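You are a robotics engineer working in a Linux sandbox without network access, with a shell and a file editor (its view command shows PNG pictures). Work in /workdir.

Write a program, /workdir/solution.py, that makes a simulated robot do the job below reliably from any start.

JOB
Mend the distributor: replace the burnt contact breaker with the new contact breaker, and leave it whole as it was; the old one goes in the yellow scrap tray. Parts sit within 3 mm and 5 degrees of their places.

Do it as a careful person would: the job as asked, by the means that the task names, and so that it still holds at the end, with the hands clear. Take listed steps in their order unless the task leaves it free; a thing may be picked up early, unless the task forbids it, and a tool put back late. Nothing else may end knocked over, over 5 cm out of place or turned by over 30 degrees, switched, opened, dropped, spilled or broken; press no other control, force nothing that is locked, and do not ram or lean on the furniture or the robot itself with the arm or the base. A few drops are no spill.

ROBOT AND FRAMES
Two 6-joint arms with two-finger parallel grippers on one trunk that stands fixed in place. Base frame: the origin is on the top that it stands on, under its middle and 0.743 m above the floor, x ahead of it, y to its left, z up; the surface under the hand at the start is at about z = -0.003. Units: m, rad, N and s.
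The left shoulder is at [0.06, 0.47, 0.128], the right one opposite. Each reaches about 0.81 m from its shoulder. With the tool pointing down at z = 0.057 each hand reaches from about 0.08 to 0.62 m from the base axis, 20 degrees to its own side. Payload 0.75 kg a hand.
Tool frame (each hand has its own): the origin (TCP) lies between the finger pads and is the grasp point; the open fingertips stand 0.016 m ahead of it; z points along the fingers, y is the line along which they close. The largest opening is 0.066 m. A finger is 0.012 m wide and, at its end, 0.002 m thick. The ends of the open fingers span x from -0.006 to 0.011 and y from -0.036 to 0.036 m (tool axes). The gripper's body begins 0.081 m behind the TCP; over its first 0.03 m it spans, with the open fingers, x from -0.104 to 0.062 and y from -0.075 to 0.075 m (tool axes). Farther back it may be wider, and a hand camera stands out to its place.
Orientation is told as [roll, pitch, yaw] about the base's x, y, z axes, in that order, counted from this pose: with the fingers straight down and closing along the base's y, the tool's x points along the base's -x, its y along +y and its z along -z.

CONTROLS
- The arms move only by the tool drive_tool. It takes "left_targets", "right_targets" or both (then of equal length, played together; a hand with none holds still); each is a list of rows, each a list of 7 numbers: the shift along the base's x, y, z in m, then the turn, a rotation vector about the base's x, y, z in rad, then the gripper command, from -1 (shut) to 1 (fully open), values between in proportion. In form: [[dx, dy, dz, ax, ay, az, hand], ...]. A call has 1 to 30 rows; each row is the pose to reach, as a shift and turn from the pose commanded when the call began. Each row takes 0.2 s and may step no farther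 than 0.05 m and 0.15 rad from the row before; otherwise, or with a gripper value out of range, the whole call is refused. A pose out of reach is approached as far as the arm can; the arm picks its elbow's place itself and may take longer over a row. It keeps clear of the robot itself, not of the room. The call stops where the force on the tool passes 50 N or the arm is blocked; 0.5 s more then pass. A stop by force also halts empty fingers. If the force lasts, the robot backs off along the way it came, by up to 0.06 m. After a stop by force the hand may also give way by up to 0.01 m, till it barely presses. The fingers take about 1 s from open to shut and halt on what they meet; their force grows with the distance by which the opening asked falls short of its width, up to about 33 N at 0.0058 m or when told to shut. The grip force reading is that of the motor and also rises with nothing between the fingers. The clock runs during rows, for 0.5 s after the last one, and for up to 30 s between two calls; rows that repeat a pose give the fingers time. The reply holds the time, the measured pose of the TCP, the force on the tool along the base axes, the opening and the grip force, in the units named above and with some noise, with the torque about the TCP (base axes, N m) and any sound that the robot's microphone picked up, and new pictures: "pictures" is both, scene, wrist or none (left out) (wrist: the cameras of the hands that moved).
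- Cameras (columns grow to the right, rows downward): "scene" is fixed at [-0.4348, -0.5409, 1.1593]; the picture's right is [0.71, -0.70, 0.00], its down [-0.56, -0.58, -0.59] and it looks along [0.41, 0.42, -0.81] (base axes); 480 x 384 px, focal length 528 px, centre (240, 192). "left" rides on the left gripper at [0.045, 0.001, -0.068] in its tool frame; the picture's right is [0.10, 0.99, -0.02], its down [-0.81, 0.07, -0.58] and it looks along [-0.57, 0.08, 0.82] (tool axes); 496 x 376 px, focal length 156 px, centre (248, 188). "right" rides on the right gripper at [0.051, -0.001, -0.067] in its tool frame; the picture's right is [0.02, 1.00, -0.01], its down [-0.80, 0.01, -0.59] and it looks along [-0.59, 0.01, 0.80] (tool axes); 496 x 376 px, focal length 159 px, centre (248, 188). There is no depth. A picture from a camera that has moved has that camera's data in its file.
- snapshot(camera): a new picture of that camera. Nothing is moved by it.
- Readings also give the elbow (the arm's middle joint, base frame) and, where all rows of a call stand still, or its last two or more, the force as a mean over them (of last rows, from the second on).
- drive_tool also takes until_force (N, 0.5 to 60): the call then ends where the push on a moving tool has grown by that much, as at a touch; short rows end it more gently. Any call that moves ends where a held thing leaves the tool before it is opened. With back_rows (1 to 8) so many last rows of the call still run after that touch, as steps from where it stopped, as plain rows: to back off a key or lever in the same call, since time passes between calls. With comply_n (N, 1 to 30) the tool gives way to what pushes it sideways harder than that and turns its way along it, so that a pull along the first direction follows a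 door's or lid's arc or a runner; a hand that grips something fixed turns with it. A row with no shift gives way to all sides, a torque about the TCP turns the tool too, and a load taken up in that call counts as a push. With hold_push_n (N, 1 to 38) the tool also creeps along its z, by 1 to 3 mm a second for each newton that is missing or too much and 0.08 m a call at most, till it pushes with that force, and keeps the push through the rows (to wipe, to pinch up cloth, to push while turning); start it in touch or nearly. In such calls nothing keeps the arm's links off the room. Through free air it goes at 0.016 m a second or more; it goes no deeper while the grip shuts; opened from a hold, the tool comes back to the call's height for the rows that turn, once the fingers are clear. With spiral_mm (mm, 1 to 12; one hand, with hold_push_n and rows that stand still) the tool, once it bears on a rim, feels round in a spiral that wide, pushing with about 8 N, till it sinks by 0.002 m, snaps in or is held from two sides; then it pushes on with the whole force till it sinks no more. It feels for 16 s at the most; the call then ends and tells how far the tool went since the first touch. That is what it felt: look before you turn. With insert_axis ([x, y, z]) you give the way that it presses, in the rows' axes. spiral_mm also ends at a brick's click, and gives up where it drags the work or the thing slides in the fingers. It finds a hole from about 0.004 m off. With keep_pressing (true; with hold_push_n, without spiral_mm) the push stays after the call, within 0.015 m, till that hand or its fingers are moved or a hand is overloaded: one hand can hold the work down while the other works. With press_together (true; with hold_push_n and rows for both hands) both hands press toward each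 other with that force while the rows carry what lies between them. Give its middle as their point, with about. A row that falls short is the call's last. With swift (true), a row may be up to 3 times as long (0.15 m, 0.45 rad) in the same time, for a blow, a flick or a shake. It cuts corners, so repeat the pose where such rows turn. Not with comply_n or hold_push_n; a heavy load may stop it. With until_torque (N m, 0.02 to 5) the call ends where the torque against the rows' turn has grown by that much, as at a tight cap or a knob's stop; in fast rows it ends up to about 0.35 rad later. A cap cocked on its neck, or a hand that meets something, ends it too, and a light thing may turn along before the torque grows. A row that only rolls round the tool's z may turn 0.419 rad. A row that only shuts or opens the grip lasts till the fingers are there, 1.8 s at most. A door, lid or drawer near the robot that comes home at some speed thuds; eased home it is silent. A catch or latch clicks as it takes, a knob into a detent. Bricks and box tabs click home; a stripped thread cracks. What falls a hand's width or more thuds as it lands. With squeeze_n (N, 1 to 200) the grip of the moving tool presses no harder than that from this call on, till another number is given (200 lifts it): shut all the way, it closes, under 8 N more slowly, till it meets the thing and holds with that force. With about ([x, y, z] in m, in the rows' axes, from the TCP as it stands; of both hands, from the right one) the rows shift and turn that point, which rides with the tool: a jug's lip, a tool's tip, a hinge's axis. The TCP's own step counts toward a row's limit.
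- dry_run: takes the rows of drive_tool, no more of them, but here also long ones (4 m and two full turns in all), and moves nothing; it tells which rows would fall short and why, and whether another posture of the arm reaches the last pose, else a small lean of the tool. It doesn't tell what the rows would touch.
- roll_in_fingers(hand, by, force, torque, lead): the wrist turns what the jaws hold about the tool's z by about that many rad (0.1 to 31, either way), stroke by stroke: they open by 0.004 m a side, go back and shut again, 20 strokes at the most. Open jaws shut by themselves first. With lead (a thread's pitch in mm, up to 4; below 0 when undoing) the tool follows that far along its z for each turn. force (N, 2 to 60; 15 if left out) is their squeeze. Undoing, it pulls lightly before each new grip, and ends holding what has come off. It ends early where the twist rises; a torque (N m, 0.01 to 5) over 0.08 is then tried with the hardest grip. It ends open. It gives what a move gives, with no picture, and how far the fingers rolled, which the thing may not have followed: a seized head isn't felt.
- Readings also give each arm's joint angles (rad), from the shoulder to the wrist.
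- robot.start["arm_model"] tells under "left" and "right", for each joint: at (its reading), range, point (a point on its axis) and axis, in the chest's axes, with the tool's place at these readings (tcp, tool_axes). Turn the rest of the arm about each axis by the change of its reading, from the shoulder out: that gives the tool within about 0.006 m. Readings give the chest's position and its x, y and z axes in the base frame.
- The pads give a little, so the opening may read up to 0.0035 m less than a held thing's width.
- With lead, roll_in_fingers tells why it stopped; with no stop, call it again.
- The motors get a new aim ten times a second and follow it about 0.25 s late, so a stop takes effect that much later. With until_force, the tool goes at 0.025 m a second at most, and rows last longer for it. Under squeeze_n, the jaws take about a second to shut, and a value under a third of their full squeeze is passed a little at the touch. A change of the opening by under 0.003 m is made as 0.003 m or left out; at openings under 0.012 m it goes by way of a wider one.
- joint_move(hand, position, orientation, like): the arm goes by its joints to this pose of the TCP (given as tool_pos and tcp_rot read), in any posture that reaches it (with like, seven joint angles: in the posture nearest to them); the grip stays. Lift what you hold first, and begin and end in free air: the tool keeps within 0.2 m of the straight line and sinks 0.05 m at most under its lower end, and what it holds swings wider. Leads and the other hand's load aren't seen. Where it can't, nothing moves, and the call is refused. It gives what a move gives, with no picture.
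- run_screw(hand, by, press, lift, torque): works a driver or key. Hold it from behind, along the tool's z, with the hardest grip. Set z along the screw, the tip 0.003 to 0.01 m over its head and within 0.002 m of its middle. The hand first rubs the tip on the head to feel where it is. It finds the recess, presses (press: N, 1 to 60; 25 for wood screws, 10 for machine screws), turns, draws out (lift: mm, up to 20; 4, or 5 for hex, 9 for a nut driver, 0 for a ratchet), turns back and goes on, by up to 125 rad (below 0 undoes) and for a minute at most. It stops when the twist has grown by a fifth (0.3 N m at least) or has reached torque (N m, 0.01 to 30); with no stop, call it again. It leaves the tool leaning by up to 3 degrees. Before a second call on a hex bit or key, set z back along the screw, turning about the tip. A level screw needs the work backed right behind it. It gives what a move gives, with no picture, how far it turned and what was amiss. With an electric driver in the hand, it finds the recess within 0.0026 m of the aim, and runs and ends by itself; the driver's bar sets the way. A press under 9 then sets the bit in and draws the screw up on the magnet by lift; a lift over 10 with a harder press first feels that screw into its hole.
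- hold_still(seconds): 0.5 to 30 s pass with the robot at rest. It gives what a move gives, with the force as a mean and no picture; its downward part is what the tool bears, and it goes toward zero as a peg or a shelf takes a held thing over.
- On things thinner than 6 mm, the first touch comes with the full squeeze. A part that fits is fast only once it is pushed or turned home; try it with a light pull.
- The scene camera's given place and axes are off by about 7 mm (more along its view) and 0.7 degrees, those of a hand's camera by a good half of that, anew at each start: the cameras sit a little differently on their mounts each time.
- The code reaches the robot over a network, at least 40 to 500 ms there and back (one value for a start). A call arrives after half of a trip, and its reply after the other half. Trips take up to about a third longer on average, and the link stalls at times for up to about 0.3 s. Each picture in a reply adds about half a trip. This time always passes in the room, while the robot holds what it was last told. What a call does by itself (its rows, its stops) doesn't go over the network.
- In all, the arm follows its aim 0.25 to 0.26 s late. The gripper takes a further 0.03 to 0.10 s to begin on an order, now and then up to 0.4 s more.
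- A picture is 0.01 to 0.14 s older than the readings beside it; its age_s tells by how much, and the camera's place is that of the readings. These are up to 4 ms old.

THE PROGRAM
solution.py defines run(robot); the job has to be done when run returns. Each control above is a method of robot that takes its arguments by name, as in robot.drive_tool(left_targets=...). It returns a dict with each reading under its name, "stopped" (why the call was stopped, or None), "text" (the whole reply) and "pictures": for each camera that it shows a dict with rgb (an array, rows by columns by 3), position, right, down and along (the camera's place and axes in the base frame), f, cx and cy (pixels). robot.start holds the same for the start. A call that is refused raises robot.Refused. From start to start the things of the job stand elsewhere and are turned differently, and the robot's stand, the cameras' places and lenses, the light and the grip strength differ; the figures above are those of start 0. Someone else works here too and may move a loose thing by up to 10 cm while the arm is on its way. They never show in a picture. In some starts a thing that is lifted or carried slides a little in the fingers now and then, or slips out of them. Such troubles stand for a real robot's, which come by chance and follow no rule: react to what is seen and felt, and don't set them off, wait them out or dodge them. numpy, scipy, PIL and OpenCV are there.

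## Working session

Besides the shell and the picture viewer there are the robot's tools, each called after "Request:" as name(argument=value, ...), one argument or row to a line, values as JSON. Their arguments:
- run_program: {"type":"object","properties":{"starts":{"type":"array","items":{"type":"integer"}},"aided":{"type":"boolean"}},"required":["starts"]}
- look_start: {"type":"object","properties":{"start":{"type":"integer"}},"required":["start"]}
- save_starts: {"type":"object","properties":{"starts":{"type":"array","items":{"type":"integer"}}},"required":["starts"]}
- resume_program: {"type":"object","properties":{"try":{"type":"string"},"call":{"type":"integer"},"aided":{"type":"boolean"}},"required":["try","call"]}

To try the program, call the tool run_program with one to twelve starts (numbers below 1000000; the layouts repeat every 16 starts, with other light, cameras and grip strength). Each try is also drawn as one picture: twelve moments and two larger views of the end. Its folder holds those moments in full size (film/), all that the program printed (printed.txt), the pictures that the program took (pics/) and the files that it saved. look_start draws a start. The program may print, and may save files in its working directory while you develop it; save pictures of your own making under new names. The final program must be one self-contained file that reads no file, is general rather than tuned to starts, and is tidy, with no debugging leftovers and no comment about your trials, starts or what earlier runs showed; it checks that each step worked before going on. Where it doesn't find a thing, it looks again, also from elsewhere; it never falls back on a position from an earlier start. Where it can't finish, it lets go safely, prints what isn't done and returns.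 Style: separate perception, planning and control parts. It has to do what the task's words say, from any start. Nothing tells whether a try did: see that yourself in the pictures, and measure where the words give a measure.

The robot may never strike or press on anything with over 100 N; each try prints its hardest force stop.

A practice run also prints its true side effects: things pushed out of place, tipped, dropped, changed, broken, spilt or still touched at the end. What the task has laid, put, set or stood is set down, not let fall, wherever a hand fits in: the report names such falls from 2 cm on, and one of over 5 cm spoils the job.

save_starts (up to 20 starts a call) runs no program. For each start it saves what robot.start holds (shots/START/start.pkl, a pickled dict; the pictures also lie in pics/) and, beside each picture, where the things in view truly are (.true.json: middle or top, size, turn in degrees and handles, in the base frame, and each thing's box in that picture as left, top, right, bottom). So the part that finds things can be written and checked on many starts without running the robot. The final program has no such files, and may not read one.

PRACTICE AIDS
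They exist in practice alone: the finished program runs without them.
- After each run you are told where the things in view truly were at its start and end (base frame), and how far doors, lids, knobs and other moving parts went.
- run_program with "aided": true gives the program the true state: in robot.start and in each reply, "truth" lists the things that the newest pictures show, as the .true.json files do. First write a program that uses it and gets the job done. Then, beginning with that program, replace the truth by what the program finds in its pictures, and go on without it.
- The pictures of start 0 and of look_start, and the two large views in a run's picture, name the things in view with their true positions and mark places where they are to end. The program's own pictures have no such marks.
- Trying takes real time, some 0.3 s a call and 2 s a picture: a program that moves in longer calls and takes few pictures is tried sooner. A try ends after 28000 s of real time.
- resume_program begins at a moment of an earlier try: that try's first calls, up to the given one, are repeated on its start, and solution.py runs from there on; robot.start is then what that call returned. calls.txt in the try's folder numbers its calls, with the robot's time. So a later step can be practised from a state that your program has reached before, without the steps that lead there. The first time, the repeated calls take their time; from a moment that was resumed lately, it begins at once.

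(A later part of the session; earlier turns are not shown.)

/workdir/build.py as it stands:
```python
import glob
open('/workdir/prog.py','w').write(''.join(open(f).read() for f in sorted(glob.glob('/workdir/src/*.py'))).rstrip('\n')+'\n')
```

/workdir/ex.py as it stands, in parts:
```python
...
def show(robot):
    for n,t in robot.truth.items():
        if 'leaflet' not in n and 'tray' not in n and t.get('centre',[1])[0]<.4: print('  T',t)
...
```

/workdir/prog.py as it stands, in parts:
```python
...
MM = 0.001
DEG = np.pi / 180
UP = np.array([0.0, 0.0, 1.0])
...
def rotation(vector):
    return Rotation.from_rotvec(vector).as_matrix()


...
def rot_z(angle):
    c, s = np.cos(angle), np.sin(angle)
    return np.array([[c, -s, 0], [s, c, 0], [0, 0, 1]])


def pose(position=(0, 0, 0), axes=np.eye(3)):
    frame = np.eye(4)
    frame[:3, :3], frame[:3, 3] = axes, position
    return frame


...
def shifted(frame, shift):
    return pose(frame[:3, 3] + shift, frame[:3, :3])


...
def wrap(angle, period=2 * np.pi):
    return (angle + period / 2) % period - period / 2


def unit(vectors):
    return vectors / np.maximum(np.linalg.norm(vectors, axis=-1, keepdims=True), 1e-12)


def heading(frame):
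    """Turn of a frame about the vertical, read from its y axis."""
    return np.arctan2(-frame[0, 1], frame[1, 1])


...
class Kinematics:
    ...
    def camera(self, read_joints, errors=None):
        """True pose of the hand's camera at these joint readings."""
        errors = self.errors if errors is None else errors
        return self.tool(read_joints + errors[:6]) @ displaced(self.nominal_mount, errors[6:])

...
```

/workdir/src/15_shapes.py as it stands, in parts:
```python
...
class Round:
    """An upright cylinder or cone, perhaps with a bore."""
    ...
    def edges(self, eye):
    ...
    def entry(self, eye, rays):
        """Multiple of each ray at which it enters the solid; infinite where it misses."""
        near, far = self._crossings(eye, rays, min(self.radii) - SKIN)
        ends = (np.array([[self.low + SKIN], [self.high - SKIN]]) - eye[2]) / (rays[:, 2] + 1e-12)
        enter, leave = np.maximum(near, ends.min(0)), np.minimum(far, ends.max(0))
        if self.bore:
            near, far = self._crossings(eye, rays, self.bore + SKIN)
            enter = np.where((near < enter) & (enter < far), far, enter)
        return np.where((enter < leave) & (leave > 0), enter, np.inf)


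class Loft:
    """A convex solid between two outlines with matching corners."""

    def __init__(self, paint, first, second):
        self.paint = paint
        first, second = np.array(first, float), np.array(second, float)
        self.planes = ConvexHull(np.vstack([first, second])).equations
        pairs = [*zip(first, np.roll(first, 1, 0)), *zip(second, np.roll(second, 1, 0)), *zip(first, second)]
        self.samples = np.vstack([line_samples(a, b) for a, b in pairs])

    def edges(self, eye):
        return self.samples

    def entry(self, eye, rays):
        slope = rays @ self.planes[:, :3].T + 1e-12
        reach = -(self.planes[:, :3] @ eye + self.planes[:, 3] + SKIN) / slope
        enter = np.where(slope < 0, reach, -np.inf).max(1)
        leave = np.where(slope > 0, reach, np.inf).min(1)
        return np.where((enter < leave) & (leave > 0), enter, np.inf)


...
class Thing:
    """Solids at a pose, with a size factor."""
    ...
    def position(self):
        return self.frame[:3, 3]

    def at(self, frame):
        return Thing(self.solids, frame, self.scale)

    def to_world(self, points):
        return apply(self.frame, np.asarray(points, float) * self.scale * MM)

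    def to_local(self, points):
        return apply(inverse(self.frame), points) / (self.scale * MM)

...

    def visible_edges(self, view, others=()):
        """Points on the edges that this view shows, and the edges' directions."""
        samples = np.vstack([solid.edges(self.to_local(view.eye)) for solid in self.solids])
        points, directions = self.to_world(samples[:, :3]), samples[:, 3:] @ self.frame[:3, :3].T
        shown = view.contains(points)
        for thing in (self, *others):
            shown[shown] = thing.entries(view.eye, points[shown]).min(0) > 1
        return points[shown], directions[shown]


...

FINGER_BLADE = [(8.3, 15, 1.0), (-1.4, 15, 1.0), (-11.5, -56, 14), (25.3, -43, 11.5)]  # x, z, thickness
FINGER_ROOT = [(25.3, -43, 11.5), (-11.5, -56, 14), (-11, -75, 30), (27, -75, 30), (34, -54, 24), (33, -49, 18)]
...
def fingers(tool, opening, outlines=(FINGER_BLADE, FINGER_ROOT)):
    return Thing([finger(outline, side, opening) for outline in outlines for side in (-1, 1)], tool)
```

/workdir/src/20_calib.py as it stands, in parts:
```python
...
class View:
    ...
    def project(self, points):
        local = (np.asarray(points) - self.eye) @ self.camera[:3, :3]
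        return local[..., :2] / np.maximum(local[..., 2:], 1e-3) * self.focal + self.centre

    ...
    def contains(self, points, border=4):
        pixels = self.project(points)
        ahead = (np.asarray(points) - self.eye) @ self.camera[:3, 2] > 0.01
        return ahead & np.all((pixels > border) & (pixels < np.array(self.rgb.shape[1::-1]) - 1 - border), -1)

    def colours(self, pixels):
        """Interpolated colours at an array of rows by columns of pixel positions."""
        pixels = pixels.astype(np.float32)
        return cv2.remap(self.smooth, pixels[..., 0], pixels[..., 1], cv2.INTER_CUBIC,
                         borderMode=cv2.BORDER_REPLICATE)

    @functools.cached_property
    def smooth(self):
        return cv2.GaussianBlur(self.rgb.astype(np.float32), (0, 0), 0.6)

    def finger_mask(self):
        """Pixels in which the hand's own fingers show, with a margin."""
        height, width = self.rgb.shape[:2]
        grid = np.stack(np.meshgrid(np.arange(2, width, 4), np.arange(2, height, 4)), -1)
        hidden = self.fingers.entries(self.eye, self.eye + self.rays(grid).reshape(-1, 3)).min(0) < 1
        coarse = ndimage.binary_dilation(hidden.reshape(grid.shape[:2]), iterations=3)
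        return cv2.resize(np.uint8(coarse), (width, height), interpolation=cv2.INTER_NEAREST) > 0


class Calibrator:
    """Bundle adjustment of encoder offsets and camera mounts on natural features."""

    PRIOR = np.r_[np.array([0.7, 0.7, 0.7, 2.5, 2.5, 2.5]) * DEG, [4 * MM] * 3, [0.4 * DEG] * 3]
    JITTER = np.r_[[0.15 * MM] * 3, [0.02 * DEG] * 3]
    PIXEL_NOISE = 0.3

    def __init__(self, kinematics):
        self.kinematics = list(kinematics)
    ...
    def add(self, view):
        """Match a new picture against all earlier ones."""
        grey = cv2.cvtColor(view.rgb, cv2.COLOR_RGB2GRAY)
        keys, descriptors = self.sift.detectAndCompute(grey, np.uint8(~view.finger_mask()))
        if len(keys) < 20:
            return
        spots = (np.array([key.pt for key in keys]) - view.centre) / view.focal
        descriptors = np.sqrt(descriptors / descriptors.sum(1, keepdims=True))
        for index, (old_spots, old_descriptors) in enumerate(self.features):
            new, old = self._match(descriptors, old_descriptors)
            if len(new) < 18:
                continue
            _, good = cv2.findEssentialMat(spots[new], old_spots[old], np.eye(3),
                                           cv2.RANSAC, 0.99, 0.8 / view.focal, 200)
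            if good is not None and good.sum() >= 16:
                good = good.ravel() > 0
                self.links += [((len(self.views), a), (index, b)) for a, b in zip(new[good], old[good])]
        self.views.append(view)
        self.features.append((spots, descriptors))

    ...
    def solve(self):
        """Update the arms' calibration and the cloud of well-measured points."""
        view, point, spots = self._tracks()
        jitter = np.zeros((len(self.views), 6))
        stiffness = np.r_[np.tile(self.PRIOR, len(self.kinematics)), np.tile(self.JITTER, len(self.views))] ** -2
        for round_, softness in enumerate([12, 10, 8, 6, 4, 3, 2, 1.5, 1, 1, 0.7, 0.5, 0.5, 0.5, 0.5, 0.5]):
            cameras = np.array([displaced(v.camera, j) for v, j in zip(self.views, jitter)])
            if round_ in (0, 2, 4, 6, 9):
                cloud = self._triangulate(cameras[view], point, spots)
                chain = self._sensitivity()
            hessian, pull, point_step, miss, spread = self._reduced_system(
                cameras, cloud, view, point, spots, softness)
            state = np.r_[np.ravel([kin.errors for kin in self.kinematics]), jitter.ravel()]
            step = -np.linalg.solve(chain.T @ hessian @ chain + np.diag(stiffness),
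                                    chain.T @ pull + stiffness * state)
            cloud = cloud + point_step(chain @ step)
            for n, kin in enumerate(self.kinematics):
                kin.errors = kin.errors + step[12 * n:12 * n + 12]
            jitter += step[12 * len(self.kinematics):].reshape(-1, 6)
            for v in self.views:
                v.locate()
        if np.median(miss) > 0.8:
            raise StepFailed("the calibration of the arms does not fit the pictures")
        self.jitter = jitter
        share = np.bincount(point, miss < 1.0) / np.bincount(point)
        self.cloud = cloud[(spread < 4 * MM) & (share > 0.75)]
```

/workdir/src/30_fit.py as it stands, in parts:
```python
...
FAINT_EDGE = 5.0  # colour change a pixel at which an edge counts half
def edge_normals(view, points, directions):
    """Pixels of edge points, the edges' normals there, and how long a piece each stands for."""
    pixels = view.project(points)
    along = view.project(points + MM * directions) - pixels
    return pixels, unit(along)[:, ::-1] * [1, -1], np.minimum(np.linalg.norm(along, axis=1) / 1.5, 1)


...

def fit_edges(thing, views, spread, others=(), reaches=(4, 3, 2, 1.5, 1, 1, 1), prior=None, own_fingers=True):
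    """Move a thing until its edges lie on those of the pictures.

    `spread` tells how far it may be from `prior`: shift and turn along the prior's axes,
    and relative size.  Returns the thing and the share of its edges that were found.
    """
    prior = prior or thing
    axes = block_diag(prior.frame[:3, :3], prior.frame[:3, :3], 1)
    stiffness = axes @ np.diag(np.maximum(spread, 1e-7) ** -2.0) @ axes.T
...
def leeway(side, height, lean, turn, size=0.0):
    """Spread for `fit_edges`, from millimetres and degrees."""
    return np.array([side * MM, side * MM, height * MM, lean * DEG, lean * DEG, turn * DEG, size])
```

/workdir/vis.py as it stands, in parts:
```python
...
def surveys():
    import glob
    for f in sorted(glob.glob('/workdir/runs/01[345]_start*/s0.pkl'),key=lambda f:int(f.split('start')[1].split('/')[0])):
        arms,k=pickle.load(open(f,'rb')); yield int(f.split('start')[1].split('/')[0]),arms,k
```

View /workdir/view/a.png

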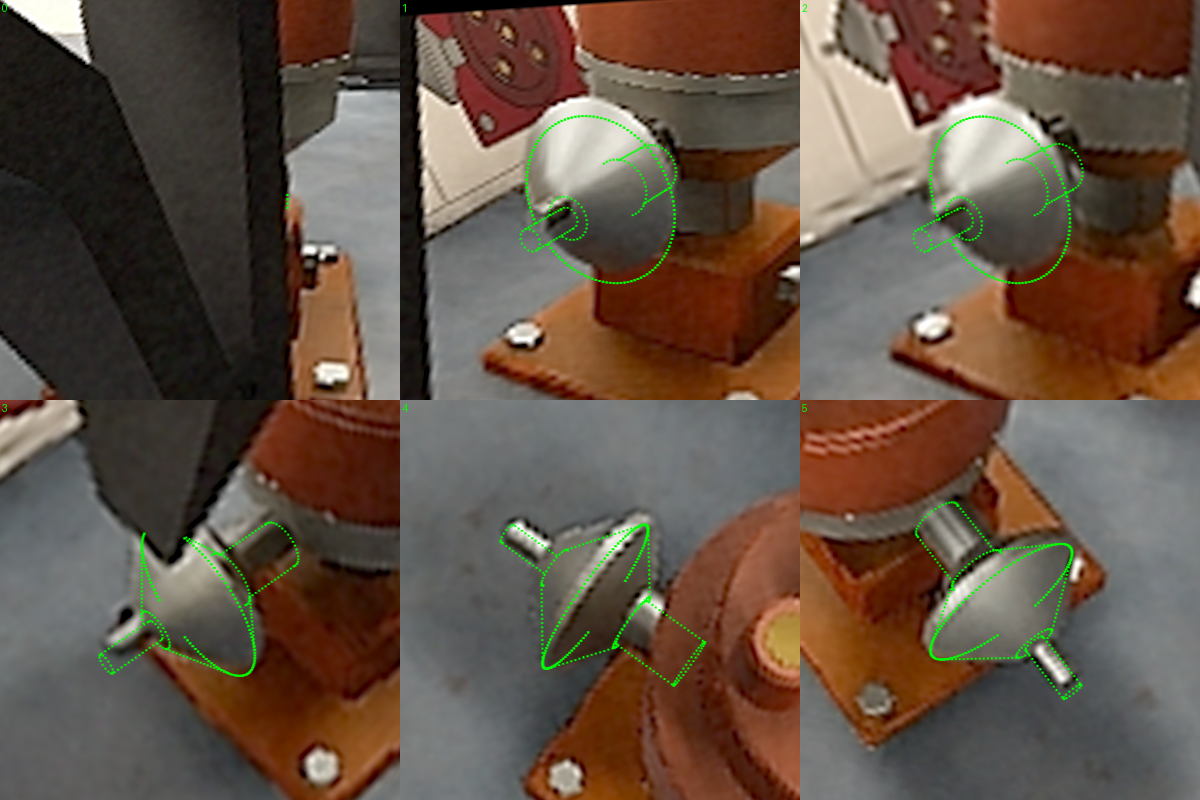

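```bash
cd /workdir && python - <<'E'
s=open('src/15_shapes.py').read()
s=s.replace('''            enter = np.where((near < enter) & (enter < far), far, enter)
        return np.where((enter < leave) & (leave > 0), enter, np.inf)
''','''            enter = np.where((near < enter) & (enter < far), far, enter)
        return np.where((enter < leave) & (leave > 0), enter, np.inf)

    def distance(self, points):
        out = np.hypot(*(points[:, :2] - self.at).T) - max(self.radii)
        over = np.maximum(points[:, 2] - self.high, self.low - points[:, 2])
        return np.where((out > 0) & (over > 0), np.hypot(out, over), np.maximum(out, over))
''')
s=s.replace('''        return np.where((enter < leave) & (leave > 0), enter, np.inf)


def block''','''        return np.where((enter < leave) & (leave > 0), enter, np.inf)

    def distance(self, points):
        return (self.planes[:, :3] @ points.T + self.planes[:, 3:]).max(0)


def block''')
s=s.replace("self.planes = ConvexHull(np.vstack([first, second])).equations","self.planes = np.unique(ConvexHull(np.vstack([first, second])).equations.round(6), axis=0)")
a=s.index('    def visible_edges'); b=s.index('FINGER_BLADE =')
s=s[:a]+'''    def distance(self, points):
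        local = self.to_local(points)
        return np.min([solid.distance(local) for solid in self.solids], 0) * self.scale * MM

    def outline(self):
        """Points along all edges."""
        return self.to_world(np.vstack([solid.edges(np.array([1e3, 0, 0]))[:, :3] for solid in self.solids]))

    @functools.cached_property
    def ball(self):
        """Centre and radius of a sphere round the thing."""
        points = self.outline()
        local = self.to_local(points)
        centre = self.to_world((local.min(0) + local.max(0)) / 2)
        return centre, np.linalg.norm(points - centre, axis=1).max()

    @property
    def centre(self):
        return self.ball[0]

    def turned(self, turn, about=None):
        """The thing turned by a rotation vector about a point, by default its centre."""
        about = self.centre if about is None else about
        return self.at(pose(about, rotation(turn)) @ shifted(self.frame, -about))

    def visible_edges(self, view, others=()):
        """Points on the edges that this view shows, and the edges' directions."""
        samples = np.vstack([solid.edges(self.to_local(view.eye)) for solid in self.solids])
        points, directions = self.to_world(samples[:, :3]), samples[:, 3:] @ self.frame[:3, :3].T
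        shown = view.sees(points, (self, *others))
        return points[shown], directions[shown]

    def visible_surface(self, view, others=(), across=30):
        """Points spread evenly over what this view shows of the thing, and their paints."""
        centre, radius = self.ball
        along = unit(centre - view.eye)
        right = unit(np.cross(view.camera[:3, 1], along))
        steps = np.linspace(-1.1, 1.1, across) * radius
        aims = (centre + steps[:, None, None] * right + steps[:, None] * np.cross(along, right)).reshape(-1, 3)
        entries = self.entries(view.eye, aims)
        hit = np.isfinite(entries.min(0))
        points = view.eye + (aims[hit] - view.eye) * entries.min(0)[hit, None]
        paints = np.array([PAINTS.index(solid.paint) for solid in self.solids])[entries.argmin(0)[hit]]
        shown = view.sees(points, others)
        return points[shown], paints[shown]


def breaker(tube, frame):
    return [Round(tube, 5.3, 0, 16.4, (-8, 0), bore=3.5), Round(frame, 4.4, 0, 16.4, (8, 0), bore=2.3),
            block(frame, (-3.5, 4.5), (-3.5, 3.5), (0, 16))]


PAINTS = ["red", "yellow", "black", "light"]
TOWERS = [((0, 0), 77.4)] + [((13.7 * a, 13.7 * b), 70.0) for a in (-1, 1) for b in (-1, 1)]
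CAP = ([Round("red", 35.8, 0, 31.5), Round("red", 27.1, 31.5, 54.8)]
       + [Round("red", 5.9, 54.8, top - 0.8, at) for at, top in TOWERS]
       + [Round("yellow", 3.7, top - 0.8, top, at) for at, top in TOWERS])
ROTOR = [Round("black", 10.7, 0, 19.0), block("black", (8, 19.2), (-3.8, 3.8), (10.6, 19.0)),
         block("yellow", (-2.5, 22.0), (-2.6, 2.6), (19.0, 19.9))]
SHIELD = [Round("light", 27.3, 0, 22.1, bore=8.5)]
BREAKER = breaker("red", "light")
BURNT = breaker("black", "black")
BODY = [Round("light", 35.8, -6.2, -0.2), Round("light", 32.5, -0.2, 2.8), Round("light", 31.4, 6.6, 7, bore=28.6),
        Round("yellow", 28.6, 3.0, 3.4), Round("light", 7.3, 3.4, 28.2), Round("light", 5.5, 28.2, 39.1),
        Round("light", 5.5, 39.1, 40.5, top_radius=4.5)]
BODY_HEIGHT = 87.4  # from the bench up to the cap's seat
STAND = [Round("light", 34, -20, -6.2), block("red", (-23, 23), (-23, 23), (-82, -20)),
         block("red", (-53, 53), (-42, 42), (-BODY_HEIGHT, -80))]
VACUUM_CAN = [Round("light", 6, 30, 48), Round("light", 20.5, 53, 59), Round("light", 2.5, 68, 81)]

'''+s[b:]
open('src/15_shapes.py','w').write(s)

s=open('src/20_calib.py').read()
s=s.replace('''    def colours(self, pixels):''','''    def sees(self, points, things):
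        """Which points lie in the picture and behind none of the things."""
        shown = self.contains(points)
        for thing in things:
            shown[shown] = thing.entries(self.eye, points[shown]).min(0) > 1
        return shown

    def colours(self, pixels):''')
a=s.index('    def finger_mask'); b=s.index('class Calibrator')
s=s[:a]+'''    @functools.cached_property
    def finger_mask(self):
        """Pixels in which the hand's own fingers show."""
        mask = np.zeros(self.rgb.shape[:2], np.uint8)
        for solid in self.fingers.solids:
            pixels = self.project(self.fingers.to_world(solid.samples[:, :3]))
            cv2.fillConvexPoly(mask, cv2.convexHull(np.int32(pixels.round())), 1)
        return mask > 0

    @functools.cached_property
    def edge_field(self):
        """Products xx, xy and yy of the unit normals of the picture's clear edges."""
        dx, dy = (cv2.Sobel(self.smooth, -1, *order, scale=1 / 8) for order in ((1, 0), (0, 1)))
        field = np.stack([(dx * dx).sum(2), (dx * dy).sum(2), (dy * dy).sum(2)], -1)
        power = field[..., 0] + field[..., 2]
        return cv2.GaussianBlur(field / (ndimage.maximum_filter(power, 5) + FAINT_EDGE ** 2)[..., None], (0, 0), 0.5)


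'''+s[b:]
s=s.replace("np.uint8(~view.finger_mask())","np.uint8(~ndimage.binary_dilation(view.finger_mask, iterations=12))")
s=s.replace("        self.jitter = jitter\n","")
open('src/20_calib.py','w').write(s)

s=open('src/30_fit.py').read()
s+='''def paint_scores(colours, backdrop):
    """How well colours suit each of the paints, from -1 to 1, against a backdrop's colour."""
    logs, backdrop = np.log(np.maximum(colours, 0) + 8), np.log(backdrop + 8)
    red, yellow = logs[..., 0] - logs[..., 1], logs[..., 1] - logs[..., 2]
    lighter = logs.mean(-1) - backdrop.mean()
    is_red = (red - 0.33) / 0.15
    is_yellow = (yellow - 0.3 - 3 * np.maximum(red - 0.3, 0)) / 0.15
    plain = 1 - np.maximum(is_red, is_yellow)
    return np.tanh(np.stack([np.minimum(is_red, 2 - is_yellow), is_yellow, np.minimum((-lighter - 0.4) / 0.3, plain),
                             np.minimum((lighter - 0.2) / 0.2, plain)], -1))


def look_up(image, pixels):
    pixels = pixels.astype(np.float32)
    return cv2.remap(image, pixels[..., 0], pixels[..., 1], cv2.INTER_LINEAR, borderMode=cv2.BORDER_REPLICATE)


class Matcher:
    """Rates poses of a thing near one place by the paints and edges that the views show."""

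    EDGE_WEIGHT = 4.0

    def __init__(self, near, views, others=()):
        self.views, self.others = views, list(others)
        self.paints = [self._paint_map(view, *near.ball) for view in views]

    @staticmethod
    def _paint_map(view, centre, radius):
        rows, columns = np.indices(view.finger_mask.shape)
        column, row = view.project(centre)
        away = np.hypot(rows - row, columns - column) / view.focal * np.linalg.norm(centre - view.eye) / radius
        around = (away > 0.8) & (away < 2.2) & ~view.finger_mask
        scores = paint_scores(view.smooth, np.median(view.smooth[around if around.any() else ~around], 0))
        scores[view.finger_mask, PAINTS.index("black")] = 0.5
        return scores.astype(np.float32)

    def rate(self, thing, shifts=np.zeros((1, 3)), with_edges=True):
        """Mean agreement of the paints and of the edges, for each shift of the thing."""
        paint, edge = np.zeros((2, len(shifts)))
        area = length = 1e-6
        for view, paint_map in zip(self.views, self.paints):
            points, paints = thing.visible_surface(view, [*self.others, view.fingers])
            if len(points) == 0:
                continue
            scores = look_up(paint_map, view.project(points + shifts[:, None]))[:, np.arange(len(points)), paints]
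            weights = np.bincount(paints)[paints] ** -0.5  # a small patch of another paint tells much
            paint, area = paint + scores @ weights, area + weights.sum()
            points, directions = thing.visible_edges(view, [*self.others, view.fingers]) if with_edges else ((), ())
            if len(points):
                _, normals, lengths = edge_normals(view, points, directions)
                weights = lengths[:, None] * normals[:, [0, 0, 1]] * normals[:, [0, 1, 1]] * [1, 2, 1]
                field = look_up(view.edge_field, view.project(points + shifts[:, None]))
                edge, length = edge + np.einsum("spk,pk->s", field, weights), length + lengths.sum()
        return paint / area, edge / length

    def score(self, thing):
        paint, edge = self.rate(thing)
        return paint[0] + self.EDGE_WEIGHT * edge[0]

    def best(self, things, shifts, count=1, with_edges=True):
        """The likeliest of these poses, each under its best shift."""
        ranked = []
        for thing in things:
            paint, edge = self.rate(thing, shifts, with_edges)
            scores = paint + self.EDGE_WEIGHT * edge
            ranked.append((scores.max(), thing.at(shifted(thing.frame, shifts[scores.argmax()]))))
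        return [thing for _, thing in sorted(ranked, key=lambda entry: -entry[0])[:count]]


def lattice(step, *spans):
    """Shifts on a grid that reaches by the `spans` vectors to either side."""
    counts = [int(np.ceil(np.linalg.norm(span) / step)) for span in spans]
    return np.array(list(itertools.product(*(np.linspace(-1, 1, 2 * n + 1) for n in counts)))) @ np.array(spans)


def level_lattice(step, span):
    return lattice(step, [span, 0, 0], [0, span, 0])


def angles(step, span):
    """Angles to either side of zero, or all round if `span` is a half turn."""
    count = int(np.ceil(span / step - 1e-6))
    return np.linspace(-span, span, 2 * count + 1)[int(span >= np.pi):]


'''
open('src/30_fit.py','w').write(s)
E
cat > src/40_find.py <<'E'
# ======================================================================================
# Perception: finding things
# ======================================================================================

class Plan:
    """The working area on a level, as the views show it from above."""

    CELL = 2 * MM

    def __init__(self, views, height, things=()):
        x, y = np.meshgrid(np.arange(-0.06, 0.36, self.CELL), np.arange(-0.45, 0.45, self.CELL), indexing="ij")
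        self.points = np.stack([x, y, np.full_like(x, height)], -1)
        total, count = np.zeros((*x.shape, len(PAINTS))), np.zeros(x.shape)
        for view in views:
            pixels, sight = view.project(self.points), self.points - view.eye
            shown = (-sight[..., 2] > 0.4 * np.linalg.norm(sight, axis=-1)) & view.contains(self.points)
            shown &= look_up(np.uint8(ndimage.binary_dilation(view.finger_mask, iterations=6)), pixels) == 0
            shown[shown] = view.sees(self.points[shown], things)
            if shown.any():
                colours = view.colours(pixels)[shown]
                total[shown] += paint_scores(colours, np.median(colours, 0))
                count += shown
        self.scores = (total - 0.5) / (count[..., None] + 0.5)

    def spots(self, paint, radius, count, things=()):
        """Middles of the patches that look most like this paint and lie in none of the things."""
        score = ndimage.gaussian_filter(self.scores[..., PAINTS.index(paint)], radius / 2 / self.CELL)
        peaks = (score == ndimage.maximum_filter(score, int(4 * radius / self.CELL))) & (score > -0.7)
        found = self.points[peaks][np.argsort(-score[peaks])]
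        for thing in things:
            found = found[thing.distance(found) > 0]
        return found[:count]


def settle_upright(guess, views, others, shift, turn, rise=0.0, size=0.0):
    """Fit a thing that may have been shifted and turned on its level; also gives its score."""
    matcher = Matcher(guess, views, others)
    turns = [guess.turned(UP * angle) for angle in angles(15 * DEG, turn)]
    fits = []
    for rough in matcher.best(turns, level_lattice(2 * MM, shift), 3, with_edges=False):
        turns = [rough.turned(UP * angle) for angle in angles(5 * DEG, min(turn, 10 * DEG))]
        near, = matcher.best(turns, level_lattice(0.8 * MM, min(shift, 4 * MM)))
        fits.append(fit_edges(near, views, leeway(2, rise / MM, 0, min(turn / DEG, 4), size), others)[0])
    scores = [matcher.score(fit) for fit in fits]
    return fits[np.argmax(scores)], max(scores)


def clearest_views(views, thing, others, count):
    """The views that show a thing largest."""
    def area(view):
        return len(thing.visible_surface(view, [*others, view.fingers], 12)[0]) ** 2 / np.sum((thing.centre - view.eye) ** 2)
    areas = np.array([area(view) for view in views])
    return [views[index] for index in np.argsort(-areas)[:count] if areas[index] > 0]


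def find_seated_cap(views):
    """The cap on the distributor, with its x axis pointing away from the vacuum can."""
    found = []
    for spot in Plan(views, 1.5 * BODY_HEIGHT * MM).spots("red", 0.03, 2):
        sizes = [Thing(CAP, pose([*spot[:2], (BODY_HEIGHT * scale - 4) * MM], rot_z(yaw)), scale)
                 for scale in np.arange(0.94, 1.23, 0.04) for yaw in np.arange(0, 90, 15) * DEG]
        near = clearest_views(views, sizes[len(sizes) // 2], (), 8)
        matcher = Matcher(sizes[len(sizes) // 2], near)
        cap, = matcher.best(sizes, lattice(4 * MM, *12 * MM * np.eye(3)))
        cap, = matcher.best([cap.turned(UP * angle) for angle in angles(4 * DEG, 8 * DEG)], lattice(MM, *4 * MM * np.eye(3)))
        cap, _ = fit_edges(cap, views, leeway(4, 4, 0, 5, 0.03), reaches=(3, 2, 2, 1.5, 1, 1, 1))
        found.append((matcher.score(cap), cap))
    return max(found, key=lambda entry: entry[0])


E
sed -i 's/reaches=(4, 3, 2, 1.5, 1, 1, 1)/reaches=(2, 1.5, 1, 1, 1)/' src/30_fit.py
python build.py; cat > t10.py <<'E'
from vis import *
import time
for n,arms,k in surveys():
    V=k['V']; t=k['truth']['distributor cap']; t0=time.time()
    sc,c=find_seated_cap(V); p0=np.r_[t['centre'][:2],t['foot_top_z'][0]]
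    print(n,'%.2f'%sc,(c.position-p0)/MM,'%.1f'%(wrap(heading(c.frame)-t['yaw']*DEG,np.pi/2)/DEG),'%.3f'%(c.scale*.075/t['size'][0]),'table err %.1f'%((c.position[2]-BODY_HEIGHT*MM*c.scale-k['truth']['contact breaker']['foot_top_z'][0])/MM),'%.1fs'%(time.time()-t0))
E
python t10.py
```

```text
32 2.30 [-5.30  0.76 -0.88] -0.4 1.005 table err -1.7 27.7s
33 2.43 [ 5.98 -0.31  1.46] 0.4 1.001 table err 1.9 26.1s
34 2.44 [0.43 0.81 0.38] -0.6 1.001 table err 0.8 27.3s
35 2.14 [ 1.65  2.22 -0.03] -0.7 1.003 table err 0.5 27.7s
36 2.34 [-3.31  1.64  1.89] 0.5 0.998 table err 1.7 27.7s
37 2.33 [5.00 1.66 1.07] -0.3 1.000 table err 0.8 28.5s
38 2.36 [2.26 3.34 1.18] 0.2 1.004 table err 0.9 27.8s
39 2.21 [0.64 0.36 2.01] -1.3 0.989 table err 2.6 27.1s
40 2.40 [-1.20 -0.30  0.53] 0.3 1.004 table err 0.8 28.4s
41 1.97 [1.17 0.68 1.31] 0.8 0.992 table err 2.3 29.6s
42 2.25 [-6.07  3.29  0.40] 1.3 1.000 table err 0.7 29.9s
43 2.34 [ 7.53 -1.53  0.56] -0.5 0.998 table err 0.7 29.2s
45 2.46 [-3.83  0.94  1.87] 0.1 1.003 table err 1.8 30.5s
46 2.21 [ 3.64 -0.34  0.59] -1.4 1.001 table err 0.8 30.5s
47 2.15 [2.13 0.29 2.05] 1.4 0.984 table err 3.6 30.8s
```

```bash
cd /workdir && ls -la && wc -l src/*.py
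```

```text
total 172
drwxr-xr-x  9 agent agent  4096 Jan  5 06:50 .
drwxr-xr-x 22 root  root   4096 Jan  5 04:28 ..
drwxr-xr-x  2 agent agent  4096 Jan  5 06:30 __pycache__
-rw-r--r--  1 agent agent  2016 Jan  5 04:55 an1.py
-rw-r--r--  1 agent agent  4322 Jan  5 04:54 ba0.py
-rw-r--r--  1 agent agent   138 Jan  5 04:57 build.py
-rw-r--r--  1 agent agent  1432 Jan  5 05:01 dev.py
-rw-r--r--  1 agent agent  2830 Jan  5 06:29 ex.py
-rw-r--r--  1 agent agent  2728 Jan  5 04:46 lib0.py
drwxr-xr-x  2 agent agent  4096 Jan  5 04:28 pics
-rw-r--r--  1 agent agent  1145 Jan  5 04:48 plot.py
-rw-r--r--  1 agent agent 45801 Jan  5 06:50 prog.py
drwxr-xr-x 38 agent agent  4096 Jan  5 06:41 runs
drwxr-xr-x 34 agent agent  4096 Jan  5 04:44 shots
-rw-r--r--  1 agent agent  1182 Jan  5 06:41 solution.py
drwxr-xr-x  2 agent agent  4096 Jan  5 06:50 src
drwxr-xr-x  3 agent agent  4096 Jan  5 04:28 start0
-rw-r--r--  1 agent agent   915 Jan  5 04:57 t1.py
-rw-r--r--  1 agent agent   460 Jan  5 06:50 t10.py
-rw-r--r--  1 agent agent   931 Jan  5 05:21 t2.py
-rw-r--r--  1 agent agent  1087 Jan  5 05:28 t3.py
-rw-r--r--  1 agent agent   619 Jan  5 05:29 t4.py
-rw-r--r--  1 agent agent   887 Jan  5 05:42 t5.py
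-rw-r--r--  1 agent agent  2033 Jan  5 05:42 t6.py
-rw-r--r--  1 agent agent   637 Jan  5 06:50 t7.py
-rw-r--r--  1 agent agent   736 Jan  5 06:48 t8.py
-rw-r--r--  1 agent agent  1597 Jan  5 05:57 t9.py
-rw-r--r--  1 agent agent  1122 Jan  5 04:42 tile.py
drwxr-xr-x  2 agent agent  4096 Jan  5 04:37 view
-rw-r--r--  1 agent agent  3649 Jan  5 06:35 vis.py
  108 src/00_head.py
   79 src/10_model.py
  202 src/15_shapes.py
  216 src/20_calib.py
  163 src/30_fit.py
   70 src/40_find.py
   24 src/50_plan.py
  105 src/60_control.py
  967 total
```

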